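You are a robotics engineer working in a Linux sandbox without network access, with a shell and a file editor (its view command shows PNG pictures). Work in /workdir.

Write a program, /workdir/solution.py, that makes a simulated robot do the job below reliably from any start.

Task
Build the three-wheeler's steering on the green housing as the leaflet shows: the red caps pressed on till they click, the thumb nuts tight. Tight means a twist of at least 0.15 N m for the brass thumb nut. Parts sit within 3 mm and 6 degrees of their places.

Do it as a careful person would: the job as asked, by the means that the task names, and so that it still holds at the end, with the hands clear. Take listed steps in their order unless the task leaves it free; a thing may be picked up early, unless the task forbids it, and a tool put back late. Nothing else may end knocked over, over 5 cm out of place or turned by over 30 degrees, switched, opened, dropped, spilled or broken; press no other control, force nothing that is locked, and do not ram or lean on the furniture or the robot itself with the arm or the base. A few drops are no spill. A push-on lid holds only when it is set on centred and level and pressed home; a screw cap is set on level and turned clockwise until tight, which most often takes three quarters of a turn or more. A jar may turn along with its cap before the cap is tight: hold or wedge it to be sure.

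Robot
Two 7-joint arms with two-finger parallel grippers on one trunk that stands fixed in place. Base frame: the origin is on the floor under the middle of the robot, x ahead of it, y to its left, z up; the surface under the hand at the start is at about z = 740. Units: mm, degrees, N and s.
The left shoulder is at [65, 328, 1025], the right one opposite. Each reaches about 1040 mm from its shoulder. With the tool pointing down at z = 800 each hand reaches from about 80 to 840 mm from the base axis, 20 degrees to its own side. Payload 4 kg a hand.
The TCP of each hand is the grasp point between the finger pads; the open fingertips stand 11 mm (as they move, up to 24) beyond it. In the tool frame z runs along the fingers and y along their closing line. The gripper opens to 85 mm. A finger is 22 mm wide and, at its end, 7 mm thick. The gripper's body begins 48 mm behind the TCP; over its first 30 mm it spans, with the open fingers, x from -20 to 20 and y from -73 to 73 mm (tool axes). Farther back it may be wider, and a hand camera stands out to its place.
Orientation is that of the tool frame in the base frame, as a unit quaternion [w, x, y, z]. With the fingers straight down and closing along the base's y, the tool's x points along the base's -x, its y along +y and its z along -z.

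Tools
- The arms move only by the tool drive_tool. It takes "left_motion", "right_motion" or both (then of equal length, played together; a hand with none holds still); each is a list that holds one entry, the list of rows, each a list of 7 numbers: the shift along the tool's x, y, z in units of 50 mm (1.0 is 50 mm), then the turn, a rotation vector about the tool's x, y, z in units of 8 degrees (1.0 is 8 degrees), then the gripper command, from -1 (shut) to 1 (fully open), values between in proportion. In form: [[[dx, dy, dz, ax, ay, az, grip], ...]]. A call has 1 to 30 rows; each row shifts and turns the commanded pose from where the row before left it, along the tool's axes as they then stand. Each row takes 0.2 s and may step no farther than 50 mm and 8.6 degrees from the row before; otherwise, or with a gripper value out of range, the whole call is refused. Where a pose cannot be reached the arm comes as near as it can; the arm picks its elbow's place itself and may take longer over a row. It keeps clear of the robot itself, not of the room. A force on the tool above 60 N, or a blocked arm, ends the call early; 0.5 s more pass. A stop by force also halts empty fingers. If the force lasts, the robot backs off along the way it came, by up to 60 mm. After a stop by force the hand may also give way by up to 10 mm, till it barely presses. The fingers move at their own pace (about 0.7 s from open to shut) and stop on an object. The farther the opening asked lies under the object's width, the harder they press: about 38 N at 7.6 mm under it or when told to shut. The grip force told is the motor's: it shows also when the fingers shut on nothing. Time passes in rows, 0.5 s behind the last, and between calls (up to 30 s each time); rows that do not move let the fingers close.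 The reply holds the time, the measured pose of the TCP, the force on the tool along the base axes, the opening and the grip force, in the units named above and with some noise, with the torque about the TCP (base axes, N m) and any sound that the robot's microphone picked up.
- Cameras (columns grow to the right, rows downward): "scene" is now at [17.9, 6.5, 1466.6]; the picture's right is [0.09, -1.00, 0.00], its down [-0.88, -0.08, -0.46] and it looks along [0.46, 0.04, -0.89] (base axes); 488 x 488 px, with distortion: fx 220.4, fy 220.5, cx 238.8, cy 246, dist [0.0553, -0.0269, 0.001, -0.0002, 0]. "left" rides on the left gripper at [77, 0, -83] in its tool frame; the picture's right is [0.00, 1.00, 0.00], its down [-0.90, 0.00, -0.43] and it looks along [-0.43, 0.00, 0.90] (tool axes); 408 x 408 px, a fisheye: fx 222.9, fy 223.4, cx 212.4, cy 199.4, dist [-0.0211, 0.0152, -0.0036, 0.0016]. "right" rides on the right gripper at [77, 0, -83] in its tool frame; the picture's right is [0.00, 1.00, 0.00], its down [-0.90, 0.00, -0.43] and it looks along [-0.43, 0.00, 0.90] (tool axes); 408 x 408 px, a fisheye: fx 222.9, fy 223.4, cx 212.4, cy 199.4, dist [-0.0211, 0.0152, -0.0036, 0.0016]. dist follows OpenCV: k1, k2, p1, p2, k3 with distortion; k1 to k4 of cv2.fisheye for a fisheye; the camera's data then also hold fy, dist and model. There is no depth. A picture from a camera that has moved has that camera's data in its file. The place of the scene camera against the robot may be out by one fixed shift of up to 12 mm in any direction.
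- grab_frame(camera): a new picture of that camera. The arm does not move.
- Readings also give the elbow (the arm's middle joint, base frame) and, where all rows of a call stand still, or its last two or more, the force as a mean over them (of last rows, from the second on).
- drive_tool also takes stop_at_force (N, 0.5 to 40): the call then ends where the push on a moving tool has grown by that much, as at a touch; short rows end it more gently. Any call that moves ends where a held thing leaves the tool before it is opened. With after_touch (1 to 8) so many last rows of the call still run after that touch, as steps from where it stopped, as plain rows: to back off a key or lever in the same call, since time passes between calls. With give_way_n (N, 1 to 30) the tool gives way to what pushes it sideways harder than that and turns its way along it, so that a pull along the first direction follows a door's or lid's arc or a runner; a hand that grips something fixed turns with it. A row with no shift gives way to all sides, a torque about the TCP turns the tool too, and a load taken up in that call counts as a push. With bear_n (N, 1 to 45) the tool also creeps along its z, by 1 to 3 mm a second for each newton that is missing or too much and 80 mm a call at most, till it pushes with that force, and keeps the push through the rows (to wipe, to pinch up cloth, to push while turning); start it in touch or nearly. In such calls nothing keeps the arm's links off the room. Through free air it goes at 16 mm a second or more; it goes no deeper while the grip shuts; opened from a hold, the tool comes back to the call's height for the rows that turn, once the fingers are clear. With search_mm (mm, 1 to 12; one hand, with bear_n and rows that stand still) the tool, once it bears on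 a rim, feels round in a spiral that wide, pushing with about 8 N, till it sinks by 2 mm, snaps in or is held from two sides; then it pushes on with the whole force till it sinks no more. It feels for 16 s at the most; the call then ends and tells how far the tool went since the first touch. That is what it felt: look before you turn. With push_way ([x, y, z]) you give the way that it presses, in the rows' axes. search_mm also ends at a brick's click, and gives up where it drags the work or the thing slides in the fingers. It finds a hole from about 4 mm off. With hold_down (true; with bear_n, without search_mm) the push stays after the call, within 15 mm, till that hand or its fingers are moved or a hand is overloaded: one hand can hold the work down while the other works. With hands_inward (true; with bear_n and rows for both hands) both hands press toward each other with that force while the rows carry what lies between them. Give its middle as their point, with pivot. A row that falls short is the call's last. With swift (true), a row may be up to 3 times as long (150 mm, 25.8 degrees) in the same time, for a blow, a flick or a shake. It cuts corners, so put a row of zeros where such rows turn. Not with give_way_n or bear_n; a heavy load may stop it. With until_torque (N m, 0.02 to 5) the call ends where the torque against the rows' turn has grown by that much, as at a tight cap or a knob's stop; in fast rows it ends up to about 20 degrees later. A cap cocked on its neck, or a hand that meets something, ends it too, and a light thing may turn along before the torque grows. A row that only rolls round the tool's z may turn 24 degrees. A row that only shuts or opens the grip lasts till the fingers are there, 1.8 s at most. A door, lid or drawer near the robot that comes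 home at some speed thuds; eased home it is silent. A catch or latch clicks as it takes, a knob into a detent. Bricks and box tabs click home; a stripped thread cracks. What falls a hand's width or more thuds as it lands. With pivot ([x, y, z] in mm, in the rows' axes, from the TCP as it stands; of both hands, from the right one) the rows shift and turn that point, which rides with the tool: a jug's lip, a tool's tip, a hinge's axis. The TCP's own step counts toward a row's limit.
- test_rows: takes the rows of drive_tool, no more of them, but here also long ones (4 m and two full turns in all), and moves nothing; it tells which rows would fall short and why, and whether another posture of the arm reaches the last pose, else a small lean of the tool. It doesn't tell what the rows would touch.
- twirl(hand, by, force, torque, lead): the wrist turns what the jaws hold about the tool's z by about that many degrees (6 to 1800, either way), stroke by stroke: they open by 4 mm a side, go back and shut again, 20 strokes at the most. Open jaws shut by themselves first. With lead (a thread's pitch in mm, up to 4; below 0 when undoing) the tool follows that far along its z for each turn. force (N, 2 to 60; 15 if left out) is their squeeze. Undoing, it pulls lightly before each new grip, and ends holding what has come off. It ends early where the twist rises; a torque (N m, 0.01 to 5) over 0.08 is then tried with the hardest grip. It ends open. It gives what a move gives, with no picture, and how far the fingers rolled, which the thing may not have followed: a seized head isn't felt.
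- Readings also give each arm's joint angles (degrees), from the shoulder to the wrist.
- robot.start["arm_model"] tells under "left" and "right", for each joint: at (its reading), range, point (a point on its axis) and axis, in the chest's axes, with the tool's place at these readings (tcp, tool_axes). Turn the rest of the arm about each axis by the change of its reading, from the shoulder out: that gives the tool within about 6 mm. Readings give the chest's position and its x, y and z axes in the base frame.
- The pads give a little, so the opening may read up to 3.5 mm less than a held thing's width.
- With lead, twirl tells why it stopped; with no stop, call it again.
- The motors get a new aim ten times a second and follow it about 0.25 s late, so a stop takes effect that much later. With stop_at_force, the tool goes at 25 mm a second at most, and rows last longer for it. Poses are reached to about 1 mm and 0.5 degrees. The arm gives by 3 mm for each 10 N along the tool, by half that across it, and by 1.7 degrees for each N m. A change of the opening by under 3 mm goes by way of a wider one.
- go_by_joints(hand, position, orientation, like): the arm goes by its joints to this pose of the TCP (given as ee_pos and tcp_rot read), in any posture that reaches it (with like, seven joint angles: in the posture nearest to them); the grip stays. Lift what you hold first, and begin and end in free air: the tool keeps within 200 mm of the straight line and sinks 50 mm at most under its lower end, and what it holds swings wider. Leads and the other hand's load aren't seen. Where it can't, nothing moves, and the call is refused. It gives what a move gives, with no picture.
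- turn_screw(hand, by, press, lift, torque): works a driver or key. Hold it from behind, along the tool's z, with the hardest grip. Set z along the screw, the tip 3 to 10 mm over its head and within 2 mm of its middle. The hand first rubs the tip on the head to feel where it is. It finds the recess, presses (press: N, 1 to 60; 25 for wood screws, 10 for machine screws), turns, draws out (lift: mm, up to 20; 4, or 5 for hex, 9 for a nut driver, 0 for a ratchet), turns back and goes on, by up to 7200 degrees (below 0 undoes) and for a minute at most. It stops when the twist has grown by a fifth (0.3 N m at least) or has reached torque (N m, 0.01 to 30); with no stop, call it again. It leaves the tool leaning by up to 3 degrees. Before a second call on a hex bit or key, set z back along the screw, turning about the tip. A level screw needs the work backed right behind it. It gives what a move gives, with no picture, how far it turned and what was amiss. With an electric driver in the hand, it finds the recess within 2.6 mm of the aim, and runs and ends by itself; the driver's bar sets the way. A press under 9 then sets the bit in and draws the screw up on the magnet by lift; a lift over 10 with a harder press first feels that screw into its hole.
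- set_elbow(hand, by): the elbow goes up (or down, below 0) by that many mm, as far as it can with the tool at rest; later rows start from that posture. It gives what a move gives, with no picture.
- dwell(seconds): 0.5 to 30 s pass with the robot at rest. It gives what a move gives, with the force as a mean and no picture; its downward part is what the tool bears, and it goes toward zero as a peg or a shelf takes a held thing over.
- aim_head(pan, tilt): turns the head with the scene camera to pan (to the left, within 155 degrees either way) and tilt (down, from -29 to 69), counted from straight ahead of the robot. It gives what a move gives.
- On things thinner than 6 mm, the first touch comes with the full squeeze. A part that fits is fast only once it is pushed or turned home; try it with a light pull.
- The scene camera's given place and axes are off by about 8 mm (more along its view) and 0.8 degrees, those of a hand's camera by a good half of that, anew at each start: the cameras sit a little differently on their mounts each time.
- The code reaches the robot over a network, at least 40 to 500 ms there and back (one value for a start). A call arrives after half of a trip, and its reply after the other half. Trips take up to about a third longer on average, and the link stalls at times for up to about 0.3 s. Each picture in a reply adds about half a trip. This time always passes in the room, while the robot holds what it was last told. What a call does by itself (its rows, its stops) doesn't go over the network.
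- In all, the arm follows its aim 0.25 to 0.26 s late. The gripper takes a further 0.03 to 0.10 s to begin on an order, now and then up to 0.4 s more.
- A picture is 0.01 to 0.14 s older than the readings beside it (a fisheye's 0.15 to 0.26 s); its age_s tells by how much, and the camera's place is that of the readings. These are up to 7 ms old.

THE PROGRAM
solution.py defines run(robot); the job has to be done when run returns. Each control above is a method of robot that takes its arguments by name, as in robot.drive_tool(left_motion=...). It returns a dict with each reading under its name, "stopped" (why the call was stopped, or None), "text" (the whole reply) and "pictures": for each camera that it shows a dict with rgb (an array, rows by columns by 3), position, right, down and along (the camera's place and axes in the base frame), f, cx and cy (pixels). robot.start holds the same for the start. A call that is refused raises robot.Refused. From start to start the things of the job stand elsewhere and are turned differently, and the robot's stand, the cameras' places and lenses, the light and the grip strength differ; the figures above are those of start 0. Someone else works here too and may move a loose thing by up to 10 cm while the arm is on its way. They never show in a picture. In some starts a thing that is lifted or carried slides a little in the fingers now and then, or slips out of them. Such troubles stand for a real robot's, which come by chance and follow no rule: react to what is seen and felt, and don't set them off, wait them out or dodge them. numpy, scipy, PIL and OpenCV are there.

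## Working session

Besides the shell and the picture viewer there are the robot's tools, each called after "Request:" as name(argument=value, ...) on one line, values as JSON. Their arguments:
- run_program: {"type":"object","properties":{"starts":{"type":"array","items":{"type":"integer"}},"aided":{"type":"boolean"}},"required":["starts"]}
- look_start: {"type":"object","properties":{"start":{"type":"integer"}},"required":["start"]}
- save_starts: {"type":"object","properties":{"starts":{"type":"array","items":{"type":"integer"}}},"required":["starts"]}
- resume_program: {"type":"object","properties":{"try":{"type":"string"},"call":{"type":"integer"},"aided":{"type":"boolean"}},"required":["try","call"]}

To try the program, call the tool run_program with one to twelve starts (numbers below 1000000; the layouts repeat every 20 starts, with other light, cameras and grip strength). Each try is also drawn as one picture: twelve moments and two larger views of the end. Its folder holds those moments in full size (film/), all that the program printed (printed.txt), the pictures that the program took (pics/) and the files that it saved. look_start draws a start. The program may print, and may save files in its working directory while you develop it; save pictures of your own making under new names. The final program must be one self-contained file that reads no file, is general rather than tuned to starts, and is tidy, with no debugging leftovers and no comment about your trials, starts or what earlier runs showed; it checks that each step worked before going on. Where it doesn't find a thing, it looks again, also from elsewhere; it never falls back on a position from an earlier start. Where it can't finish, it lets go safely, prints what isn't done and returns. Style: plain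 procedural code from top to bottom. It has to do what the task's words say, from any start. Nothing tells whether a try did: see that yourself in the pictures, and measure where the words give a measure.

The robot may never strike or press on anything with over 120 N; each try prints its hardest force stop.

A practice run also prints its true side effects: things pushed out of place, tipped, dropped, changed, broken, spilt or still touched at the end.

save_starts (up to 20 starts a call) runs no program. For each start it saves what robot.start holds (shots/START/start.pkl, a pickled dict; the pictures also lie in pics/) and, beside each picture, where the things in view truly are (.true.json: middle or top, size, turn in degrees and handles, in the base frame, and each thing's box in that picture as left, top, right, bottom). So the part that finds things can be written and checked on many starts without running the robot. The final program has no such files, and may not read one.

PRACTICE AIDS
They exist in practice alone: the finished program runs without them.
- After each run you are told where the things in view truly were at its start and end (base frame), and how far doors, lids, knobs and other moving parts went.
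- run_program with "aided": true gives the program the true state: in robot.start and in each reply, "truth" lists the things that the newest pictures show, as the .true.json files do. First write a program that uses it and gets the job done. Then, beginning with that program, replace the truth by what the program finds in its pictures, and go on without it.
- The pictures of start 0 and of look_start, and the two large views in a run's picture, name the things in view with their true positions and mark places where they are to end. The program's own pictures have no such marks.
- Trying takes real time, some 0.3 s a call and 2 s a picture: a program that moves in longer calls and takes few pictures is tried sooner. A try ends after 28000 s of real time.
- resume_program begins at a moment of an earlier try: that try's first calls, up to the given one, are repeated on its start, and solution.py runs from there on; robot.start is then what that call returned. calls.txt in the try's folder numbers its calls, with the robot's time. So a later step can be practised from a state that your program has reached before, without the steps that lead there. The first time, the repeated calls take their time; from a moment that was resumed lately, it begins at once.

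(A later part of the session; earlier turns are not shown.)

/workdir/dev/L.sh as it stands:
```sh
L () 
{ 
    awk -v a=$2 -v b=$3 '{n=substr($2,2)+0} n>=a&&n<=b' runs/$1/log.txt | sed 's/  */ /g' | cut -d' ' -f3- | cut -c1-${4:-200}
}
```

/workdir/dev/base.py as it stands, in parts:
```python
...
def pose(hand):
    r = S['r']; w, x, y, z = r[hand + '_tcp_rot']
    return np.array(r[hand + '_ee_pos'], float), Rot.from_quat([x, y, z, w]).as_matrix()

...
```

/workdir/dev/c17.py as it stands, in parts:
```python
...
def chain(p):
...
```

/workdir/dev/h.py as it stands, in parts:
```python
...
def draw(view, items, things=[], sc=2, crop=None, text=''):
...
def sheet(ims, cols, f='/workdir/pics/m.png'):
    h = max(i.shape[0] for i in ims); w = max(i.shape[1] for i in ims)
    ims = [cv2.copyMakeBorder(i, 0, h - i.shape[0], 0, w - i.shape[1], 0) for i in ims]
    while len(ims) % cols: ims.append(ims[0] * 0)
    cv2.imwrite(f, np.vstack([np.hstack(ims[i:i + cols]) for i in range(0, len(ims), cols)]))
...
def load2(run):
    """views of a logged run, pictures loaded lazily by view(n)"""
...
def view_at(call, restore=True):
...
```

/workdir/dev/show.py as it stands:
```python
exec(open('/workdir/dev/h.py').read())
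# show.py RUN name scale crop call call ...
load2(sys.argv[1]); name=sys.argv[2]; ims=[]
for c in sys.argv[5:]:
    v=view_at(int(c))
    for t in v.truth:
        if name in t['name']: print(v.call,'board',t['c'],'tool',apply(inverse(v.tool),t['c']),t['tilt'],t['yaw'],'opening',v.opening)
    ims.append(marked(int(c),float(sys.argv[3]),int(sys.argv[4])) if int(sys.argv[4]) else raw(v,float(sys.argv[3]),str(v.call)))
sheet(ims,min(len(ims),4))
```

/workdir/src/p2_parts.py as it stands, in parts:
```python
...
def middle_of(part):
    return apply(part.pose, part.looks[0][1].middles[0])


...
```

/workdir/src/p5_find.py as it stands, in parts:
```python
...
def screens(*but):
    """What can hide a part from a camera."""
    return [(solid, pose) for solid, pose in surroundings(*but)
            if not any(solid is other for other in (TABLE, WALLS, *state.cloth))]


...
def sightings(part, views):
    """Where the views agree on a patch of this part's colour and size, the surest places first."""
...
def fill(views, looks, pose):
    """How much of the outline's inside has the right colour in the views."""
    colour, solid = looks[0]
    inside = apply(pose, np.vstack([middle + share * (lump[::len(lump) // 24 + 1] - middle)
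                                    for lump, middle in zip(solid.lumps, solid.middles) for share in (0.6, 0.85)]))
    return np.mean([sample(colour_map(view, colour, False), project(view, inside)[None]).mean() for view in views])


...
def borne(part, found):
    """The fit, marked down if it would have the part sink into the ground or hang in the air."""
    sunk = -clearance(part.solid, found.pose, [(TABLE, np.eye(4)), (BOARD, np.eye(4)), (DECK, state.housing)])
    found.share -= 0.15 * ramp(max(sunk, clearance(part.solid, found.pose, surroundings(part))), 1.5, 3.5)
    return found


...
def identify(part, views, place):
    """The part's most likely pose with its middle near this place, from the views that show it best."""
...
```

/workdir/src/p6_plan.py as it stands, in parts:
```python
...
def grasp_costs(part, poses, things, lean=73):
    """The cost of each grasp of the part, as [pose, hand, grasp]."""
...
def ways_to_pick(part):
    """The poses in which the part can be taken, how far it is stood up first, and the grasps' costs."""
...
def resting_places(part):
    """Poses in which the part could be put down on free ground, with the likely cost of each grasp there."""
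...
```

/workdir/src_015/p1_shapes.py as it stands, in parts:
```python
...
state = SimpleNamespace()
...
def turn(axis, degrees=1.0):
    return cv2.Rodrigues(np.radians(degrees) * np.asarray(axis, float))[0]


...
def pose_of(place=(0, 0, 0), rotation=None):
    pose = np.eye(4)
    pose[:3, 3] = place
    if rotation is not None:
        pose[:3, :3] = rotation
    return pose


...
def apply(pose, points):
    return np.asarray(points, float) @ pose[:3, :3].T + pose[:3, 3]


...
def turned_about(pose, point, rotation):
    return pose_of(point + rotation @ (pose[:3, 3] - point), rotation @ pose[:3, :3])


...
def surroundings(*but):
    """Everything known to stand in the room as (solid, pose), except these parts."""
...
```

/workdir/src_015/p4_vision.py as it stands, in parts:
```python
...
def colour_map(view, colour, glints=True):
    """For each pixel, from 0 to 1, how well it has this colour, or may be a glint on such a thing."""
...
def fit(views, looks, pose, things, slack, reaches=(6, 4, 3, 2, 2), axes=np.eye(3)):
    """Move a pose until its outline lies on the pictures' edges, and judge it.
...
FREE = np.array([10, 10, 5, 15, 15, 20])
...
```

```bash
cd /workdir && export OMP_NUM_THREADS=1 OPENBLAS_NUM_THREADS=1 && grep '? rod' runs/017_start20/log.txt | head -3; cat > dev/d8.py <<'E'
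import sys; sys.argv.append('x')
exec(open('/workdir/dev/c17.py').read())
ims=[]
load2('017_start20')
calls=[v['call'] for v in D['views'] if 462<v['call']<=522]; print(calls)
for v in D['views']:
    for t in v['truth']:
        if 'rod' in t['name']:
            k=(np.round(t['centre']).tolist(),t['tilt'],t['yaw'])
            if k!=globals().get('last'): print(v['call'],k); last=k
view_at(524); p=state.parts[7]; print(p.pose)
for q in state.parts: print(q.name, None if q.pose is None else (q.pose[:3,3],q.pose[2,:3]))
chain(p)
for c in calls[:10]+calls[-5:]: ims.append(draw(view_at(c,False),[(p.looks,p.pose)],screens(p),sc=1.5,crop=220,text=str(c)))
sheet(ims,5)
E
python3 dev/d8.py
```

```text
  100.3 #45   ? rod [ 46.7 140.4 -23.1] tilt 0 [ 0. -0.  1.] truth [ 46.8 139.8 -22.8] err [-0.1  0.6 -0.4] tilt 0 yaw -13.00
 1197.6 #522   ? rod [ 45.5 195.6 -31.8] tilt 92 [ 1. -0. -0.] truth [ 45.9 196.8 -29.8] err [-0.3 -1.1 -2. ] tilt 106 yaw -9.00
 1937.0 #808   ? rod MISSING
[467, 469, 471, 473, 475, 477, 479, 481, 484, 486, 488, 492, 494, 496, 498, 500, 502, 504, 506, 509, 511, 513, 515, 517, 520, 522]
6 ([683.0, 276.0, 769.0], 0, -13.0)
83 ([682.0, 333.0, 762.0], 106, -9.0)
[[ -0.01  -0.99  -0.15  45.93]
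 [ -0.04   0.15  -0.99 198.2 ]
 [  1.    -0.01  -0.04 -31.7 ]
 [  0.     0.     0.     1.  ]]
reflector (array([-77.03,   0.02,  14.31]), array([ 0.  , -0.01,  1.  ]))
block (array([-49.96,  18.74,   8.81]), array([-0.03, -0.01,  1.  ]))
block (array([-49.5 , -17.52,   8.52]), array([0., 0., 1.]))
bush (array([ 0.06, 67.82,  3.8 ]), array([-0.  ,  0.02,  1.  ]))
bush (array([ -0.4 , -67.99,   3.48]), array([-0.01,  0.03,  1.  ]))
knuckle (array([ 0.32, 67.78,  2.86]), array([-0.03, -0.02,  1.  ]))
knuckle (array([ -1.  , -67.28,   3.99]), array([-0.  ,  0.03,  1.  ]))
rod (array([ 45.93, 198.2 , -31.7 ]), array([ 1.  , -0.01, -0.04]))
cap (array([-70.52, 255.25, -27.65]), array([-0., -0.,  1.]))
cap (array([ -69.86, -255.41,  -26.94]), array([0., 0., 1.]))
plate (array([ 139.89, -104.99,  -27.04]), array([0., 0., 1.]))
nut (array([-70.78, 314.53, -25.42]), array([-0., -0.,  1.]))
nut (array([ -69.87, -313.8 ,  -25.08]), array([0., 0., 1.]))
rod NONE
w28 skFalse z[-0.03 -0.22 -0.97] over -97 rc 0.1 3BOARD 15knuckle 22knuckle
w28 skFalse z[-0.03 -0.22 -0.97] over -97 rc 0.1 3BOARD 15knuckle 22knuckle
w28 skFalse z[-0.03 -0.22 -0.97] over -97 rc 0.1 3BOARD 15knuckle 22knuckle
w28 skFalse z[-0.03 -0.22 -0.97] over -97 rc 0.1 3BOARD 15knuckle 22knuckle
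w28 skFalse z[ 0.01  0.04 -1.  ] over -111 rc 0.0 7BOARD 27BOARD 7knuckle
```

View /workdir/pics/m.png

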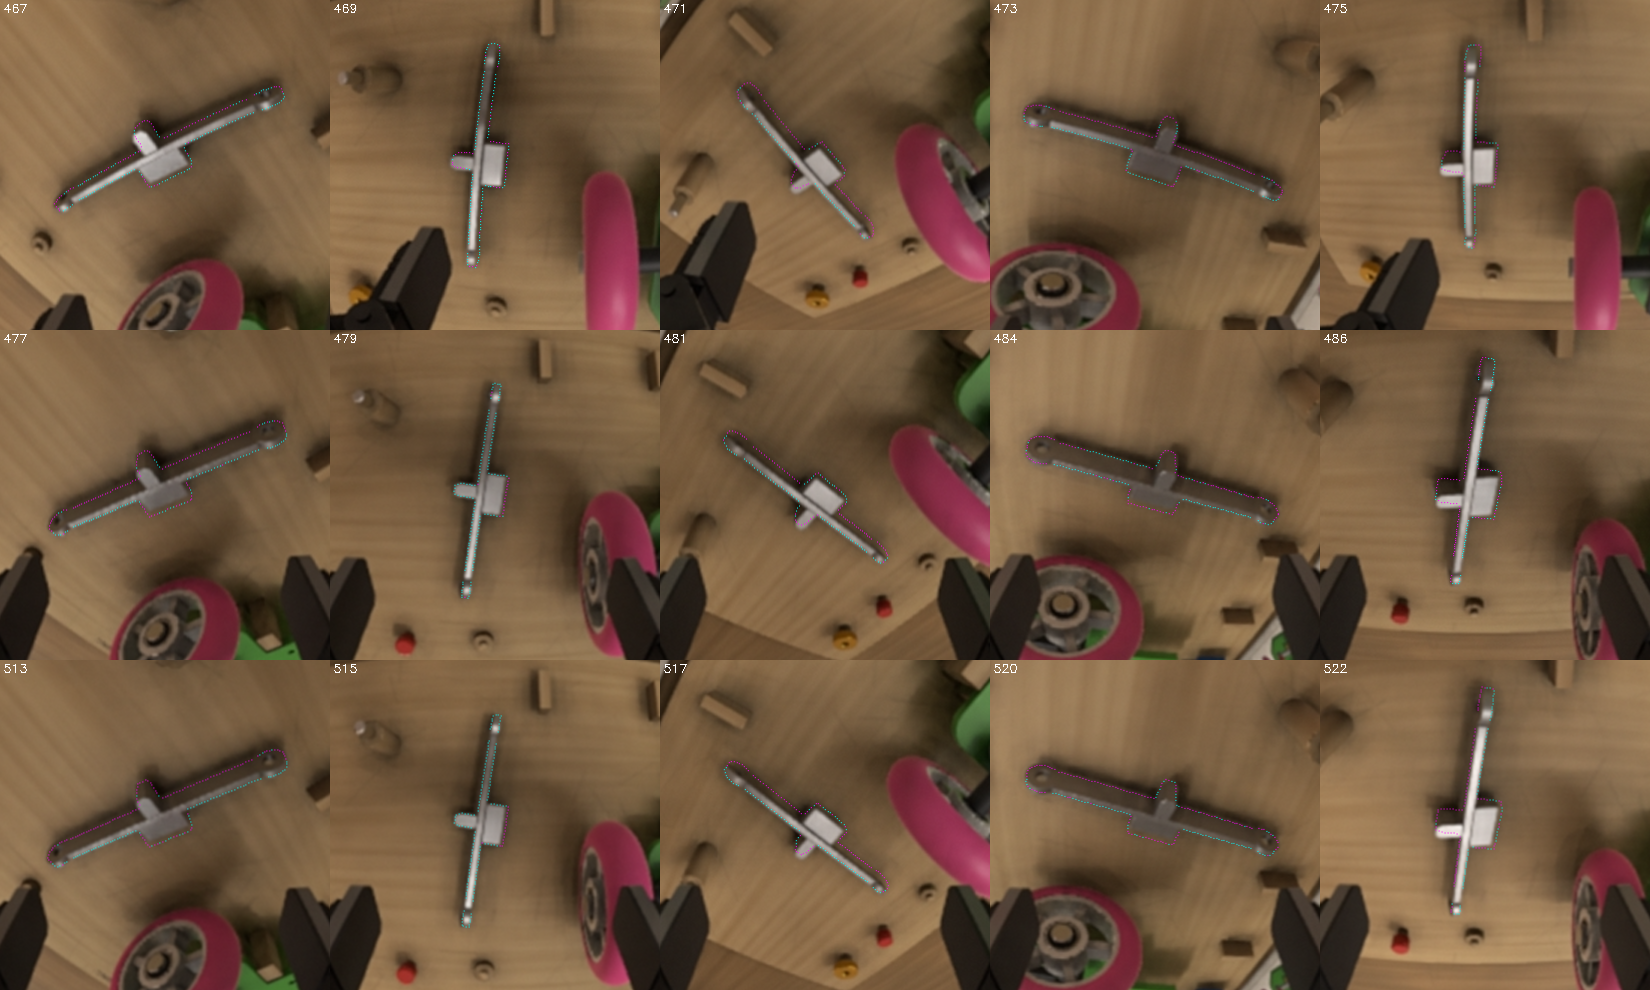

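```bash
cd /workdir && export OMP_NUM_THREADS=1 OPENBLAS_NUM_THREADS=1 && cat > dev/d8.py <<'E'
import sys; sys.argv.append('x')
exec(open('/workdir/dev/c17.py').read())
ims=[]
load2('017_start20')
view_at(524); p=state.parts[7]
things=surroundings(p)
at_goal = grasp_costs(p, state.housing @ p.goal @ p.turns, things, p.lean).min(0)
poses,raises,picks=ways_to_pick(p); here=picks.min(0)
places,costs=resting_places(p); print(len(places))
for i,g in enumerate(p.grasps): print(i,g.width,g.pose[:3,2],g.pose[:3,1],g.pose[:3,3],'goal',at_goal[:,i],'here',here[:,i],'rest',costs[:,:,i].min(0) if len(places) else '')
vs=[view_at(c,False) for c in (513,515,517,520,522)]
q=turned_about(p.pose,middle_of(p)-[0,-10,0],turn(p.pose[:3,1],14))
if q[2,2]>-0.1: q=turned_about(p.pose,middle_of(p)-[0,-10,0],turn(p.pose[:3,1],-14))
f=fit(vs,p.looks,q,screens(p),FREE,(8,6,4,3,2,2)); print(f.share,f.pose, borne(p,f).share,[fill([v],p.looks,f.pose) for v in vs])
g=identify(p,vs,middle_of(p)); print(g.share,g.pose)
for v in vs: ims.append(draw(v,[(p.looks,f.pose)],screens(p),sc=2,crop=200))
for v in vs:
    v.rgb=np.dstack([colour_map(v,'silver')*255]*3); ims.append(draw(v,[(p.looks,f.pose)],screens(p),sc=2,crop=200))
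sheet(ims,5)
E
python3 dev/d8.py
```

```text
228
0 10 [ 0.   -0.71 -0.71] [1. 0. 0.] [ 0.    9.4  31.95] goal [inf inf] here [inf inf] rest [inf inf]
1 10 [ 0.   -0.71 -0.71] [-1. -0. -0.] [ 0.    9.4  31.95] goal [6.07 5.9 ] here [inf inf] rest [inf inf]
2 10 [ 0.   -0.5  -0.87] [1. 0. 0.] [ 0.    7.12 33.54] goal [5.09 5.09] here [inf inf] rest [inf inf]
3 10 [ 0.   -0.5  -0.87] [-1. -0. -0.] [ 0.    7.12 33.54] goal [5.1  5.09] here [inf inf] rest [inf inf]
4 10 [ 0.   -0.26 -0.97] [1. 0. 0.] [ 0.    4.66 33.31] goal [4.51 4.51] here [inf inf] rest [inf inf]
5 10 [ 0.   -0.26 -0.97] [-1. -0. -0.] [ 0.    4.66 33.31] goal [4.52 4.51] here [inf inf] rest [inf inf]
6 10 [ 0.  0. -1.] [1. 0. 0.] [ 0.    0.   31.29] goal [4.16 4.63] here [inf inf] rest [inf inf]
7 10 [ 0.  0. -1.] [-1. -0. -0.] [ 0.    0.   31.29] goal [4.16 4.63] here [inf inf] rest [inf inf]
8 10 [ 0.    0.26 -0.97] [1. 0. 0.] [ 0.   -4.66 33.31] goal [4.52 4.51] here [inf inf] rest [inf inf]
9 10 [ 0.    0.26 -0.97] [-1. -0. -0.] [ 0.   -4.66 33.31] goal [4.51 4.51] here [inf inf] rest [inf inf]
10 10 [ 0.    0.5  -0.87] [1. 0. 0.] [ 0.   -7.12 33.54] goal [5.1  5.09] here [inf inf] rest [inf inf]
11 10 [ 0.    0.5  -0.87] [-1. -0. -0.] [ 0.   -7.12 33.54] goal [5.09 5.09] here [inf inf] rest [inf inf]
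12 10 [ 0.    0.71 -0.71] [1. 0. 0.] [ 0.   -9.4  31.95] goal [6.07 5.9 ] here [inf inf] rest [inf inf]
13 10 [ 0.    0.71 -0.71] [-1. -0. -0.] [ 0.   -9.4  31.95] goal [inf inf] here [inf inf] rest [inf inf]
14 28 [ 0.71  0.   -0.71] [0. 1. 0.] [-9.01  0.   31.56] goal [inf inf] here [inf inf] rest [inf inf]
15 28 [ 0.71  0.   -0.71] [-0. -1. -0.] [-9.01  0.   31.56] goal [inf inf] here [inf inf] rest [inf inf]
16 28 [ 0.71  0.   -0.71] [0. 1. 0.] [-9.01  0.   34.56] goal [inf inf] here [inf inf] rest [inf inf]
17 28 [ 0.71  0.   -0.71] [-0. -1. -0.] [-9.01  0.   34.56] goal [inf inf] here [inf inf] rest [inf inf]
18 28 [ 0.5   0.   -0.87] [0. 1. 0.] [-4.84  0.   33.06] goal [3.65 3.87] here [inf inf] rest [inf inf]
19 28 [ 0.5   0.   -0.87] [-0. -1. -0.] [-4.84  0.   33.06] goal [3.65 3.87] here [inf inf] rest [inf inf]
20 28 [ 0.5   0.   -0.87] [0. 1. 0.] [-4.84  0.   36.06] goal [3.78 4.07] here [inf inf] rest [inf inf]
21 28 [ 0.5   0.   -0.87] [-0. -1. -0.] [-4.84  0.   36.06] goal [3.78 4.07] here [inf inf] rest [inf inf]
22 28 [ 0.26  0.   -0.97] [0. 1. 0.] [-0.52  0.   32.78] goal [0.36 0.83] here [inf inf] rest [inf inf]
23 28 [ 0.26  0.   -0.97] [-0. -1. -0.] [-0.52  0.   32.78] goal [0.36 0.83] here [inf inf] rest [inf inf]
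24 28 [ 0.26  0.   -0.97] [0. 1. 0.] [-0.52  0.   35.78] goal [0.56 1.03] here [inf inf] rest [inf inf]
25 28 [ 0.26  0.   -0.97] [-0. -1. -0.] [-0.52  0.   35.78] goal [0.56 1.03] here [inf inf] rest [inf inf]
26 28 [ 0.  0. -1.] [0. 1. 0.] [ 0.    0.   30.74] goal [0.   0.46] here [inf inf] rest [inf inf]
27 28 [ 0.  0. -1.] [-0. -1. -0.] [ 0.    0.   30.74] goal [0.   0.46] here [inf inf] rest [inf inf]
28 28 [ 0.  0. -1.] [0. 1. 0.] [ 0.    0.   33.74] goal [0.2  0.73] here [inf inf] rest [inf inf]
29 28 [ 0.  0. -1.] [-0. -1. -0.] [ 0.    0.   33.74] goal [0.2  0.73] here [inf inf] rest [inf inf]
30 28 [-0.26  0.   -0.97] [0. 1. 0.] [ 0.52  0.   32.78] goal [0.36 0.83] here [inf inf] rest [inf inf]
31 28 [-0.26  0.   -0.97] [-0. -1. -0.] [ 0.52  0.   32.78] goal [0.36 0.83] here [inf inf] rest [inf inf]
32 28 [-0.26  0.   -0.97] [0. 1. 0.] [ 0.52  0.   35.78] goal [0.56 1.03] here [inf inf] rest [inf inf]
33 28 [-0.26  0.   -0.97] [-0. -1. -0.] [ 0.52  0.   35.78] goal [0.56 1.03] here [inf inf] rest [inf inf]
34 28 [-0.5   0.   -0.87] [0. 1. 0.] [ 4.84  0.   33.06] goal [3.65 3.87] here [inf inf] rest [inf inf]
35 28 [-0.5   0.   -0.87] [-0. -1. -0.] [ 4.84  0.   33.06] goal [3.65 3.87] here [inf inf] rest [inf inf]
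36 28 [-0.5   0.   -0.87] [0. 1. 0.] [ 4.84  0.   36.06] goal [3.78 4.07] here [inf inf] rest [inf inf]
37 28 [-0.5   0.   -0.87] [-0. -1. -0.] [ 4.84  0.   36.06] goal [3.78 4.07] here [inf inf] rest [inf inf]
38 28 [-0.71  0.   -0.71] [0. 1. 0.] [ 9.01  0.   31.56] goal [inf inf] here [inf inf] rest [inf inf]
39 28 [-0.71  0.   -0.71] [-0. -1. -0.] [ 9.01  0.   31.56] goal [inf inf] here [inf inf] rest [inf inf]
40 28 [-0.71  0.   -0.71] [0. 1. 0.] [ 9.01  0.   34.56] goal [inf inf] here [inf inf] rest [inf inf]
41 28 [-0.71  0.   -0.71] [-0. -1. -0.] [ 9.01  0.   34.56] goal [inf inf] here [inf inf] rest [inf inf]
42 28 [-0.71  0.   -0.71] [0. 1. 0.] [21.38  0.   25.98] goal [inf inf] here [inf inf] rest [2.16 2.16]
43 28 [-0.71  0.   -0.71] [-0. -1. -0.] [21.38  0.   25.98] goal [inf inf] here [inf inf] rest [2.16 2.59]
44 28 [ 0.71  0.   -0.71] [0. 1. 0.] [-21.38   0.    25.98] goal [inf inf] here [inf inf] rest [2.16 2.59]
45 28 [ 0.71  0.   -0.71] [-0. -1. -0.] [-21.38   0.    25.98] goal [inf inf] here [inf inf] rest [2.16 2.16]
46 28 [-1.  0. -0.] [0. 1. 0.] [22.94  0.   17.5 ] goal [inf inf] here [2.35  inf] rest [1.54 1.54]
47 28 [-1.  0. -0.] [-0. -1. -0.] [22.94  0.   17.5 ] goal [inf inf] here [inf inf] rest [1.54 1.54]
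48 28 [ 1.  0. -0.] [0. 1. 0.] [-22.94   0.    17.5 ] goal [inf inf] here [inf inf] rest [1.54 1.54]
49 28 [ 1.  0. -0.] [-0. -1. -0.] [-22.94   0.    17.5 ] goal [inf inf] here [2.35  inf] rest [1.54 1.54]
50 28 [-0.97  0.    0.26] [0. 1. 0.] [20.13  0.   14.36] goal [inf inf] here [1.61  inf] rest [1.77 1.79]
51 28 [-0.97  0.    0.26] [-0. -1. -0.] [20.13  0.   14.36] goal [inf inf] here [1.61  inf] rest [1.77 1.77]
52 28 [0.97 0.   0.26] [0. 1. 0.] [-20.13   0.    14.36] goal [inf inf] here [1.61  inf] rest [1.77 1.77]
53 28 [0.97 0.   0.26] [-0. -1. -0.] [-20.13   0.    14.36] goal [inf inf] here [1.61  inf] rest [1.77 1.79]
54 8 [-0.71  0.    0.71] [0. 1. 0.] [ 16.16   0.   -26.66] goal [inf inf] here [inf inf] rest [inf inf]
55 8 [-0.71  0.    0.71] [-0. -1. -0.] [ 16.16   0.   -26.66] goal [inf inf] here [inf inf] rest [inf inf]
56 8 [0.71 0.   0.71] [0. 1. 0.] [-16.16   0.   -26.66] goal [inf inf] here [inf inf] rest [inf inf]
57 8 [0.71 0.   0.71] [-0. -1. -0.] [-16.16   0.   -26.66] goal [inf inf] here [inf inf] rest [inf inf]
0.5374578904149456 [[ -0.03  -0.99  -0.16  46.12]
 [ -0.16   0.16  -0.97 199.1 ]
 [  0.99  -0.    -0.16 -30.55]
 [  0.     0.     0.     1.  ]] 0.5374578904149456 [np.float32(0.51763695), np.float32(0.9408103), np.float32(0.7739908), np.float32(0.56372035), np.float32(0.7408808)]
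0.17383605861365242 [[ -0.01  -1.    -0.05  43.4 ]
 [ -0.28   0.05  -0.96 193.43]
 [  0.96   0.    -0.28 -30.18]
 [  0.     0.     0.     1.  ]]
```

View /workdir/pics/m.png

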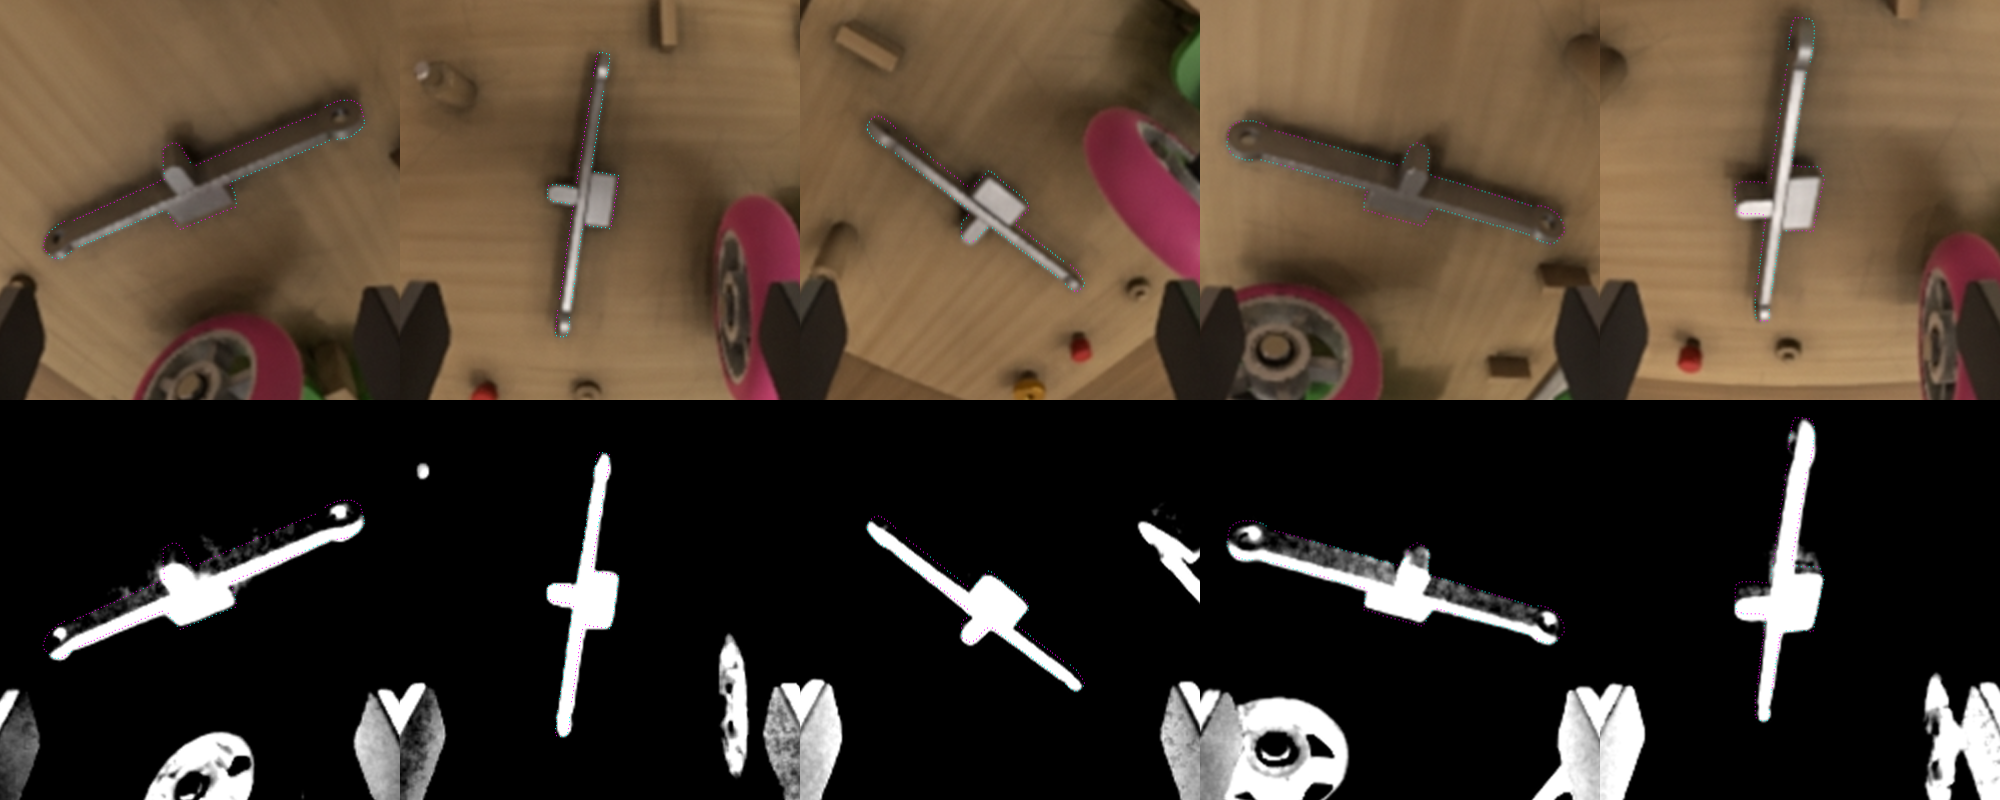

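```bash
cd /workdir && export OMP_NUM_THREADS=1 OPENBLAS_NUM_THREADS=1 && cat > dev/d9.py <<'E'
import sys; sys.argv.append('x')
exec(open('/workdir/dev/c17.py').read())
ims=[]
load2('017_start7')
calls=[v['call'] for v in D['views'] if 784<v['call']<=815]; print(calls)
for c in calls:
    v=view_at(c)
    print(c,[(t['c'].round(),t['tilt'],t['yaw']) for t in v.truth if 'nut' in t['name']])
p=state.parts[12]; p.pose=pose_of([-44,-87,-28],turn(Y,90))
for c in calls: ims.append(draw(view_at(c,False),[(p.looks,p.pose)],screens(p),sc=2,crop=130,text=str(c)))
sheet(ims,5)
E
python3 dev/d9.py
```

```text
[786, 788, 790, 792, 794, 796, 798, 800, 802, 805, 807, 809, 811, 813, 815]
786 [(array([-0., 33., 43.]), 0, 19.0), (array([-44., -87., -28.]), 90, -25.0)]
788 [(array([-0., 33., 43.]), 0, 19.0), (array([-44., -87., -28.]), 90, -25.0)]
790 [(array([-0., 33., 43.]), 0, 19.0), (array([-44., -87., -28.]), 90, -25.0)]
792 [(array([-0., 33., 43.]), 0, 19.0), (array([-44., -87., -28.]), 90, -25.0)]
794 [(array([-0., 33., 43.]), 0, 19.0), (array([-44., -87., -28.]), 90, -25.0)]
796 [(array([-0., 33., 43.]), 0, 19.0), (array([-44., -87., -28.]), 90, -25.0)]
798 [(array([-0., 33., 43.]), 0, 19.0), (array([-44., -87., -28.]), 90, -25.0)]
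800 [(array([-0., 33., 43.]), 0, 19.0), (array([-44., -87., -28.]), 90, -25.0)]
802 [(array([-0., 33., 43.]), 0, 19.0), (array([-44., -87., -28.]), 90, -25.0)]
805 [(array([-0., 33., 43.]), 0, 19.0), (array([-44., -87., -28.]), 90, -25.0)]
807 [(array([-0., 33., 43.]), 0, 19.0), (array([-44., -87., -28.]), 90, -25.0)]
809 [(array([-0., 33., 43.]), 0, 19.0), (array([-44., -87., -28.]), 90, -25.0)]
811 [(array([-0., 33., 43.]), 0, 19.0), (array([-44., -87., -28.]), 90, -25.0)]
813 [(array([-0., 33., 43.]), 0, 19.0), (array([-44., -87., -28.]), 90, -25.0)]
815 [(array([-0., 33., 43.]), 0, 19.0), (array([-44., -87., -28.]), 90, -25.0)]
```

View /workdir/pics/m.png

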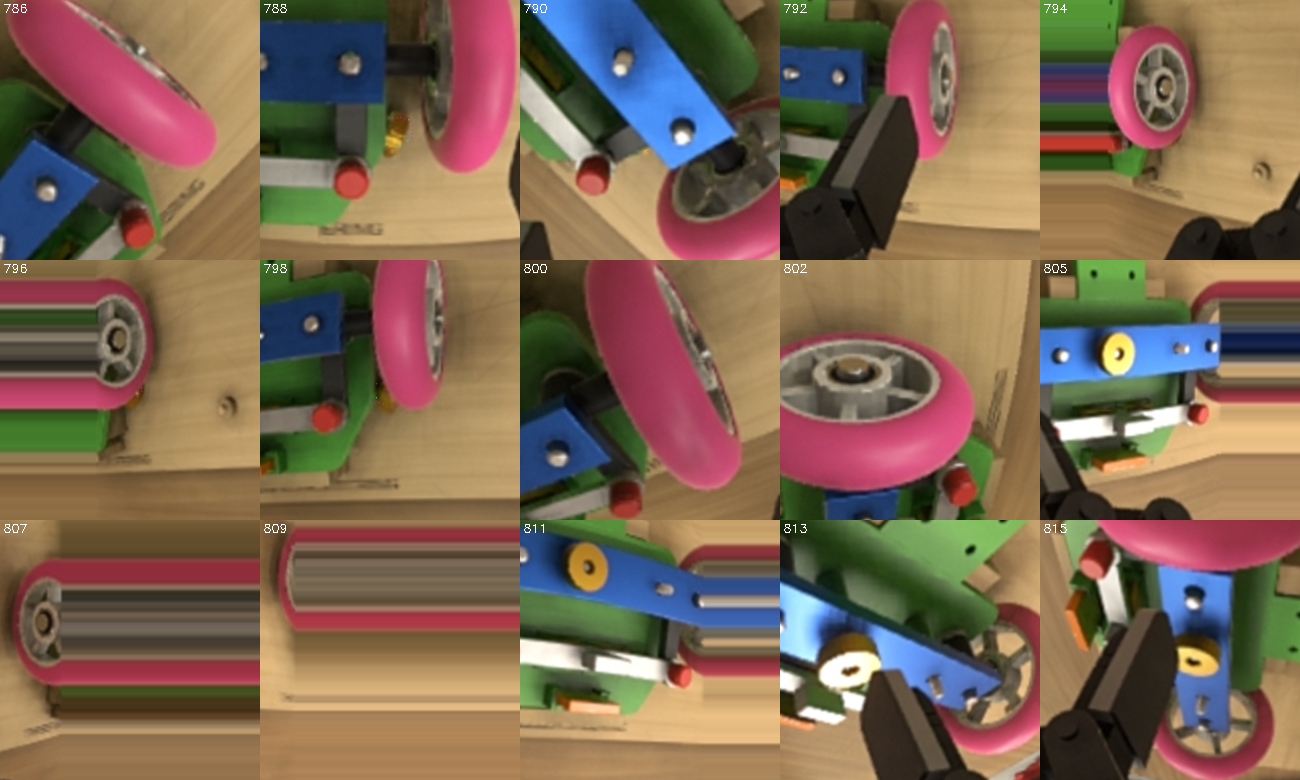

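```bash
cd /workdir && export OMP_NUM_THREADS=1 OPENBLAS_NUM_THREADS=1 && cp -r src src_017
cat > dev/e_ident.py <<'E'
import sys,re
exec(open('/workdir/dev/h.py').read())
from multiprocessing import Pool
names=sys.argv[2].split(',')
def one(run):
    out=[]
    try: load2(run)
    except Exception as e: return out
    seen=set()
    for l in open(f'runs/{run}/log.txt'):
        m=re.search(r'#(\d+) examined (\w+) \[([^\]]*)\] (\w+)',l)
        if not m or m[2] not in names or int(m[1]) in seen: continue
        c=int(m[1]); seen.add(c); place=np.array(m[3].split(),float)
        key=(m[2],*np.round(place/8)); 
        if key in seen: continue
        seen.add(key)
        calls=[v['call'] for v in D['views'] if v['call']<=c][-3:]
        vs=[view_at(k) for k in calls]
        ts=[t for v in vs for t in v.truth if m[2] in t['name']]
        if not ts: continue
        t=min(ts,key=lambda t:np.linalg.norm(t['c']-place))
        if np.linalg.norm(t['c']-place)>25: continue
        tw=[p for p in state.parts if p.name==m[2]]
        p=min(tw,key=lambda p:60 if p.pose is None else np.linalg.norm(middle_of(p)-place))
        places = sorted(sightings(p, vs)[:4], key=lambda o: np.linalg.norm(o - place))
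        fits=[identify(p,vs,o) for o in places[:2]+[place] if np.linalg.norm(o-place)<160]
        f=max(fits,key=lambda o:o.share*(o.evidence>10))
        q=p.solid.points; cc=apply(f.pose,(q.min(0)+q.max(0))/2); tilt=np.degrees(np.arccos(np.clip(f.pose[2,2],-1,1)))
        tt=t['tilt']
        if m[2] in('bush','cap','plate','reflector'): tilt=min(tilt,180-tilt); tt=min(tt,180-tt)
        out.append((run,c,m[2],f.share,f.evidence,cc-t['c'],tilt,tt,t['c']))
    return out
runs=[os.path.basename(r) for g in sys.argv[1].split(',') for r in sorted(glob.glob('runs/'+g))]
R=[x for o in Pool(2).map(one,runs,1) for x in o]
for n in names:
    r=[x for x in R if x[2]==n]
    if not r: continue
    e=np.array([x[5] for x in r]); print(n,len(r),'share pct',np.percentile([x[3] for x in r],[0,10,50]),'err pct',np.percentile(np.linalg.norm(e,axis=1),[50,90,100]),'tilt',np.percentile([abs(x[6]-x[7]) for x in r],[50,90,100]))
    for x in r:
        if x[3]<0.6 or np.linalg.norm(x[5])>2 or abs(x[6]-x[7])>6: print('  ',x[0],x[1],f'sh {x[3]:.2f} ev {x[4]:.0f}',x[5],f'tilt {x[6]:.0f}/{x[7]}',x[8].round())
E
time python3 dev/e_ident.py '015*,017*' rod,bush
```

```text
rod 29 share pct [0.63 0.66 0.75] err pct [0.72 1.28 3.66] tilt [  0.     1.61 159.16]
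   015_start13 341 sh 0.74 ev 126 [ 0.39 -1.99  3.04] tilt 13/11 [-32. 182. -22.]
   017_start11 534 sh 0.75 ev 177 [0.68 0.89 0.98] tilt 161/2 [-56.  -3.  25.]
bush 54 share pct [0.76 0.79 0.82] err pct [0.69 1.56 2.19] tilt [ 0.   11.08 12.72]
   015_start4 202 sh 0.83 ev 43 [-0.54 -0.28  1.97] tilt 11/0 [ 1. 69.  2.]
   015_start4 853 sh 0.86 ev 45 [-0.5  -0.34  2.08] tilt 11/0 [ 1. 69.  2.]
   017_start2 225 sh 0.90 ev 63 [ 0.22 -0.14  0.96] tilt 12/0 [-28. 135. -37.]
   017_start2 432 sh 0.91 ev 64 [ 0.14 -0.25  1.13] tilt 12/0 [-28. 137. -37.]
   017_start29 361 sh 0.92 ev 62 [-0.09 -0.08  1.53] tilt 12/0 [ -30. -136.  -38.]
   017_start29 379 sh 0.88 ev 56 [ 0.09 -0.25  1.46] tilt 13/0 [ -30. -136.  -38.]
   017_start29 567 sh 0.92 ev 56 [-0.44  0.2   1.22] tilt 12/0 [ -29. -141.  -38.]
   017_start4 288 sh 0.80 ev 41 [ 0.17 -0.41  2.02] tilt 0/0 [-1. 68.  3.]
   017_start4 302 sh 0.84 ev 45 [ 0.05 -0.09  2.19] tilt 0/0 [-1. 68.  3.]
   017_start4 322 sh 0.84 ev 46 [-0.5  -0.52  2.  ] tilt 0/0 [-0. 68.  3.]
real	0m22.351s
user	0m42.197s
sys	0m0.242s
```

```bash
cd /workdir && source dev/L.sh; L 017_start11 462 625 190 | grep -v 'elbow\|housing\|intool'
```

```text
#462 examined rod [ 63.8 164.8 -11.9] True
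#462 ? rod [ 64.2 165.1 -22.7] tilt 0 [-0. -0. 1.] truth [ 64.2 164.4 -22.5] err [-0. 0.8 -0.2] tilt 0 yaw -39.00
#462 MOVE left 28 cost 0.00 stand 0 tool [-0. -0. -1.] rest None
#466 recheck 0.62 52.95 [ 0. -0.4 0. ]
#473 gripped 28.10 28 [ 0.2 -0.1 0.2]
#475 hold 0.90 120.26 [ 0.1 0.2 0.3 -0.2 -0.9 0.2] slid 0.90 120.79 [ 0.1 0.2 0.3 -0.2 -0.5 0.2]
#479 hold 0.82 98.34 [-0.3 0.1 0.2 0.2 -2.3 0.1] slid 0.82 102.85 [-0.4 0.5 0.3 0.5 -2.2 0.3]
#479 pin 0.61 [-49.7 72.2 33. ] 0.55 20.58 [-49.5 72.2 33. ]
#479 pin 0.43 [-48.6 -69.3 35.6] 0.45 7.58 [-48. -69. 35.6]
#484 lowered [ 0.8 -0.8 -1.7 -0.1 -0.1 0.1] [-0.2, -0.7, 0.7] False
#486 levelled [ 1.4 -0.9 11.9 -0.3 -0.1 0.8] [0.4, 0.4, 0.0] [-0.03, -0.02, -0.09] False
#492 lowered [-0.3 0.3 6.9 -0.3 -0.1 -0.1] [-0.1, 0.2, 0.3] True
#494 searched [-2.4 1.6 2.9 -0.3 0.4 0.1]
#496 caught True
#506 sits 0.83 239.97 [ 1.2 1.6 1.7 -0.1 -1. -0.1]
#510 sits 0.73 301.98 [ 0.9 1.3 3.1 0.2 -0.5 -0. ]
#510 ===== rod 0.00
#516 examined rod [-57.3 -3.1 33.6] True
#516 ? rod [-56.5 -3. 26.6] tilt 162 [-0.3 -0. -1. ] truth [-57.4 -3.2 25.5] err [0.9 0.2 1.1] tilt 2 yaw 92.00
#516 makeshift True
#516 MOVE right 8 cost 29.78 stand 0 tool [ 0.5 0. -0.9] rest ([-204.3 -106.2 -43.1] [1. 0. 0.1])
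#522 recheck 0.55 31.63 [0.1 0.1 0. ]
#524 gripped 24.40 8 [ 0.1 -0.9 -4.5]
#526 ===== rod 0.00
#534 examined rod [-59.6 -3.1 17.1] True
#534 ? rod [-55.7 -2.3 26.4] tilt 162 [-0.3 -0. -0.9] truth [-56.4 -3.2 25.5] err [0.7 0.9 0.9] tilt 2 yaw 92.00
#534 makeshift True
#534 MOVE right 8 cost 29.72 stand 0 tool [ 0.4 0. -0.9] rest ([-204.3 -106.2 -43.1] [1. 0. 0.1])
#538 recheck 0.56 34.19 [0.2 0.8 0. ]
#540 gripped 23.50 8 [ 0.5 0.3 -4.5]
#542 ===== rod 0.00
#550 examined rod [-58.9 -2.4 17. ] True
#550 ? rod [-54.4 -2.4 25.8] tilt 156 [-0.4 -0. -0.9] truth [-54.4 -2.2 25.5] err [ 0. -0.2 0.4] tilt 2 yaw 92.00
#550 makeshift True
#550 MOVE right 8 cost 29.31 stand 0 tool [ 0.4 0. -0.9] rest ([-204.3 -106.2 -43.1] [1. 0. 0.1])
#556 recheck 0.43 6.59 [ 0.6 -0.3 0. ]
#560 gripped 23.50 8 [-0.2 -0.2 -5.5]
#562 ===== rod 0.00
#572 examined rod [-58.4 -2.5 16.8] True
#572 ? rod [-53.6 -1.8 25.2] tilt 166 [-0.2 -0. -1. ] truth [-53.4 -2.2 25.5] err [-0.1 0.4 -0.2] tilt 2 yaw 92.00
#572 makeshift True
#572 MOVE right 8 cost 30.16 stand 0 tool [ 0.5 0. -0.9] rest ([-204.3 -106.2 -43.1] [1. 0. 0.1])
#576 recheck 0.45 9.92 [1.8 0.6 0. ]
#581 gripped 23.90 8 [-1. 0. -7.1]
#583 ===== rod 0.00
#591 examined rod [-56. -1.8 15.6] True
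#591 ? rod [-50. 0.1 26. ] tilt 163 [ 0.3 0. -1. ] truth [-50.4 -0.2 24.5] err [0.4 0.3 1.6] tilt 2 yaw 91.00
#591 makeshift True
#591 MOVE right 8 cost 29.90 stand 0 tool [ 0.5 0. -0.9] rest ([-204.3 -106.2 -43.1] [1. 0. 0.1])
#595 recheck 0.51 23.53 [0.8 0.9 0. ]
#597 gripped 23.90 8 [ 1.5 0.6 -4.6]
#599 ===== rod 0.00
#613 examined rod [-52.9 0. 16.6] True
#613 ? rod [-49.4 0.1 24.6] tilt 0 [-0. 0. 1.] truth [-49.4 -0.2 24.5] err [0. 0.3 0.1] tilt 2 yaw 91.00
#613 MOVE left 28 cost 0.00 stand 0 tool [-0. 0. -1.] rest None
#615 recheck 0.53 30.17 [0.7 0. 0. ]
#623 gripped 28.10 28 [-0. 0.2 -1.2]
#625 hold 0.72 80.23 [-0.6 -0.3 0.8 -0.3 -5.8 -0.2] slid 0.73 84.36 [-0.8 -0.3 1. -0.4 -5.9 -0.3]
```

```bash
cd /workdir && source dev/L.sh; L 017_start11 318 512 190 | grep -v 'elbow\|intool'; python3 dev/show.py 017_start11 rod 2 260 479 502 504 506 512 514
```

```text
#321 examined knuckle [-192.8 -79.9 -9.1] True
#321 ? knuckle [-210.8 -85.4 -21.8] tilt 35 [ 0. -0.6 0.8] truth [-210.4 -86.2 -21.8] err [-0.4 0.7 -0. ] tilt 35 yaw 7.00
#321 MOVE right 24 cost 1.55 stand 24 tool [ 0.2 0. -1. ] rest None
#321 stand depth 32
#323 recheck 0.61 47.04 [0.6 0.1 0. ]
#332 gripped 27.70 24 [ 0.5 -0.5 -0.5]
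#334 hold 0.13 -72.92 [ 0.9 0.7 1.2 -1. -0.1 3.3] slid 0.56 34.41 [ 2.1 14.4 25.1 -15.6 9.5 -0.9]
#334 REPLAN (0.16 True)
#336 housing 0.87 61.37 [ 0.2 -0.2 0. 0. 0. -0.1]
#336 hold 0.63 47.98 [-2.4 1. 0.9 -0.8 -6.7 1.1] slid 0.65 51.11 [-2.6 1.1 0.9 -0.9 -7.7 1.3]
#342 lowered [-0.1 -0.4 23.3 -0.2 -0. -0. ] [-0.6, 0.7, -1.2] True
#344 searched [-1.6 -2.7 15.1 -1.3 -1.5 2.1]
#346 housing 0.63 35.65 [0.2 3.3 0. 0. 0. 0.6]
#346 hold 0.70 59.42 [ 0.8 3. 3.2 -2.5 -1. 0.3] slid 0.71 60.71 [ 0.5 3. 3.6 -2.6 -1.9 0.5]
#352 lowered [ 2.2 2.4 32.9 1.3 -0.3 0.3] [0.5, 0.3, -3.4] True
#354 searched [ 0.8 2.9 24.9 2.9 -0.7 0.5]
#356 housing 0.13 -38.14 [1.9 3.6 0. 0. 0. 1.2]
#356 hold 0.67 56.05 [ 0.8 1.2 1.2 -0.9 0.7 -0.1] slid 0.67 56.74 [ 0.8 1.2 1.4 -0.7 0.7 -0.2]
#362 lowered [ 0.4 1.1 29.7 1.1 -0.3 -0.1] [-0.2, -0.1, -2.4] True
#364 searched [ 2.1 2.3 19. 1.4 0.5 -4.4]
#366 housing 0.06 -48.04 [ 2.1 -0.4 0. 0. 0. -3.2]
#366 hold 0.64 51.20 [ 2.3 -0.7 0.1 0.6 1. 0.2] slid 0.64 50.89 [ 2.1 -0.8 0.5 0.8 1.1 0. ]
#372 lowered [-0.1 0.8 27.7 1.3 0.2 -0.3] [-0.4, -0.7, -0.6] True
#374 searched [ 0.8 0. 6.3 2.2 0.5 -0.5]
#376 housing 0.07 -45.85 [-1.1 4.4 0. 0. 0. 1.7]
#376 hold 0.61 42.88 [-0.1 0.1 0.4 -0.4 1.7 -0.7] slid 0.61 42.82 [-0.2 -0. 0.3 -0.1 1.7 -0.9]
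#382 lowered [-0.4 1.5 10. 1.2 0.2 -0.2] [0.6, -0.2, -4.5] True
#384 searched [-4.9 2.3 0.7 3.6 0.8 2.6]
#387 set down [-216.3 -84.3 -22.6] 1.22
#389 ===== knuckle -68.00
#421 examined knuckle [-168.9 -74.6 -8.4] True
#421 examined knuckle [-171.9 -78.4 -7. ] True
#421 ? knuckle [-187.4 -80.2 -21.8] tilt 35 [ 0. -0.6 0.8] truth [-187.4 -80.2 -21.8] err [-0.1 -0. -0. ] tilt 35 yaw 6.00
#421 MOVE right 24 cost 1.50 stand 24 tool [ 0.2 0. -1. ] rest None
#421 stand depth 32
#423 recheck 0.65 58.26 [0.5 0.4 0. ]
#430 gripped 24.10 24 [0.5 1.3 0. ]
#432 hold 0.87 109.75 [ 0.5 0.6 1.4 -0.7 -2.6 0. ] slid 0.87 111.57 [ 0.4 0.6 1.5 -0.7 -2.7 0. ]
#434 housing 0.52 22.50 [-2.7 2.7 0. 0. 0. 3.2]
#434 hold 0.82 101.03 [-0.1 -0.1 0.1 -0.1 1.5 0.3] slid 0.82 101.52 [-0. -0.1 0.1 -0.1 1.6 0.3]
#440 lowered [ 0.4 -0.4 39.5 -0.2 0. 0.1] [0.6, -0.9, 0.5] True
#441 searched [-2.1 -5. 0.8 0.7 1.8 0. ]
#443 housing 0.64 47.41 [-5.6 -1.9 0. 0. 0. 2. ]
#443 hold 0.84 102.30 [-0.2 -0.3 -0.3 0.5 -0.3 0. ] slid 0.84 101.72 [-0.2 -0.3 -0.3 0.5 -0.3 0. ]
#446 lowered [-0. -0.2 40. -0.1 -0. -0.2] [0.3, -0.1, 1.0] True
#447 searched [ 0.7 -0.8 1.4 1.8 2.2 -0. ]
#455 housing 0.55 96.28 [-6.1 -2.6 0. 0. 0. 3. ]
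#455 sits 0.50 81.25 [ 0.3 -0.7 0.7 0.1 2.2 0.5]
#455 ? knuckle [ -3.8 -96. 16.7] tilt 2 [-0. 0. 1.] truth [ -4.4 -95.3 17.2] err [ 0.6 -0.8 -0.5] tilt 4 yaw -86.00
#455 checkpoint 7
#455 ===== rod 0.00
#462 examined rod [ 63.8 164.8 -11.9] True
#462 ? rod [ 64.2 165.1 -22.7] tilt 0 [-0. -0. 1.] truth [ 64.2 164.4 -22.5] err [-0. 0.8 -0.2] tilt 0 yaw -39.00
#462 MOVE left 28 cost 0.00 stand 0 tool [-0. -0. -1.] rest None
#466 recheck 0.62 52.95 [ 0. -0.4 0. ]
#473 gripped 28.10 28 [ 0.2 -0.1 0.2]
#475 hold 0.90 120.26 [ 0.1 0.2 0.3 -0.2 -0.9 0.2] slid 0.90 120.79 [ 0.1 0.2 0.3 -0.2 -0.5 0.2]
#479 housing 0.73 85.29 [-6.2 -2.2 0. 0. 0. 2.8]
#479 hold 0.82 98.34 [-0.3 0.1 0.2 0.2 -2.3 0.1] slid 0.82 102.85 [-0.4 0.5 0.3 0.5 -2.2 0.3]
#479 pin 0.61 [-49.7 72.2 33. ] 0.55 20.58 [-49.5 72.2 33. ]
#479 pin 0.43 [-48.6 -69.3 35.6] 0.45 7.58 [-48. -69. 35.6]
#484 lowered [ 0.8 -0.8 -1.7 -0.1 -0.1 0.1] [-0.2, -0.7, 0.7] False
#486 levelled [ 1.4 -0.9 11.9 -0.3 -0.1 0.8] [0.4, 0.4, 0.0] [-0.03, -0.02, -0.09] False
#492 lowered [-0.3 0.3 6.9 -0.3 -0.1 -0.1] [-0.1, 0.2, 0.3] True
#494 searched [-2.4 1.6 2.9 -0.3 0.4 0.1]
#496 caught True
#506 housing 0.59 142.21 [-8. -2.3 0. 0. 0. 2.4]
#506 sits 0.83 239.97 [ 1.2 1.6 1.7 -0.1 -1. -0.1]
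#510 housing 0.65 300.11 [-8.1 -2.3 0. 0. 0. 2.4]
#510 sits 0.73 301.98 [ 0.9 1.3 3.1 0.2 -0.5 -0. ]
#510 ===== rod 0.00
479 board [-55.42  -5.18  51.46] tool [-0.65 -0.01 27.39] 1 93.0 opening 28.1
502 board [-57.41  -3.18  25.46] tool [ 2.33 -0.66 67.55] 2 92.0 opening 84.8
504 board [-57.41  -3.18  25.46] tool [ 4.79 -1.69 67.35] 2 92.0 opening 84.8
506 board [-57.41  -3.18  25.46] tool [-0.3   0.83 67.6 ] 2 92.0 opening 84.8
512 board [-57.41  -3.18  25.46] tool [ -8.29   0.97 105.33] 2 92.0 opening 84.8
514 board [-57.41  -3.18  25.46] tool [-12.69  -0.52 104.65] 2 92.0 opening 84.8
```

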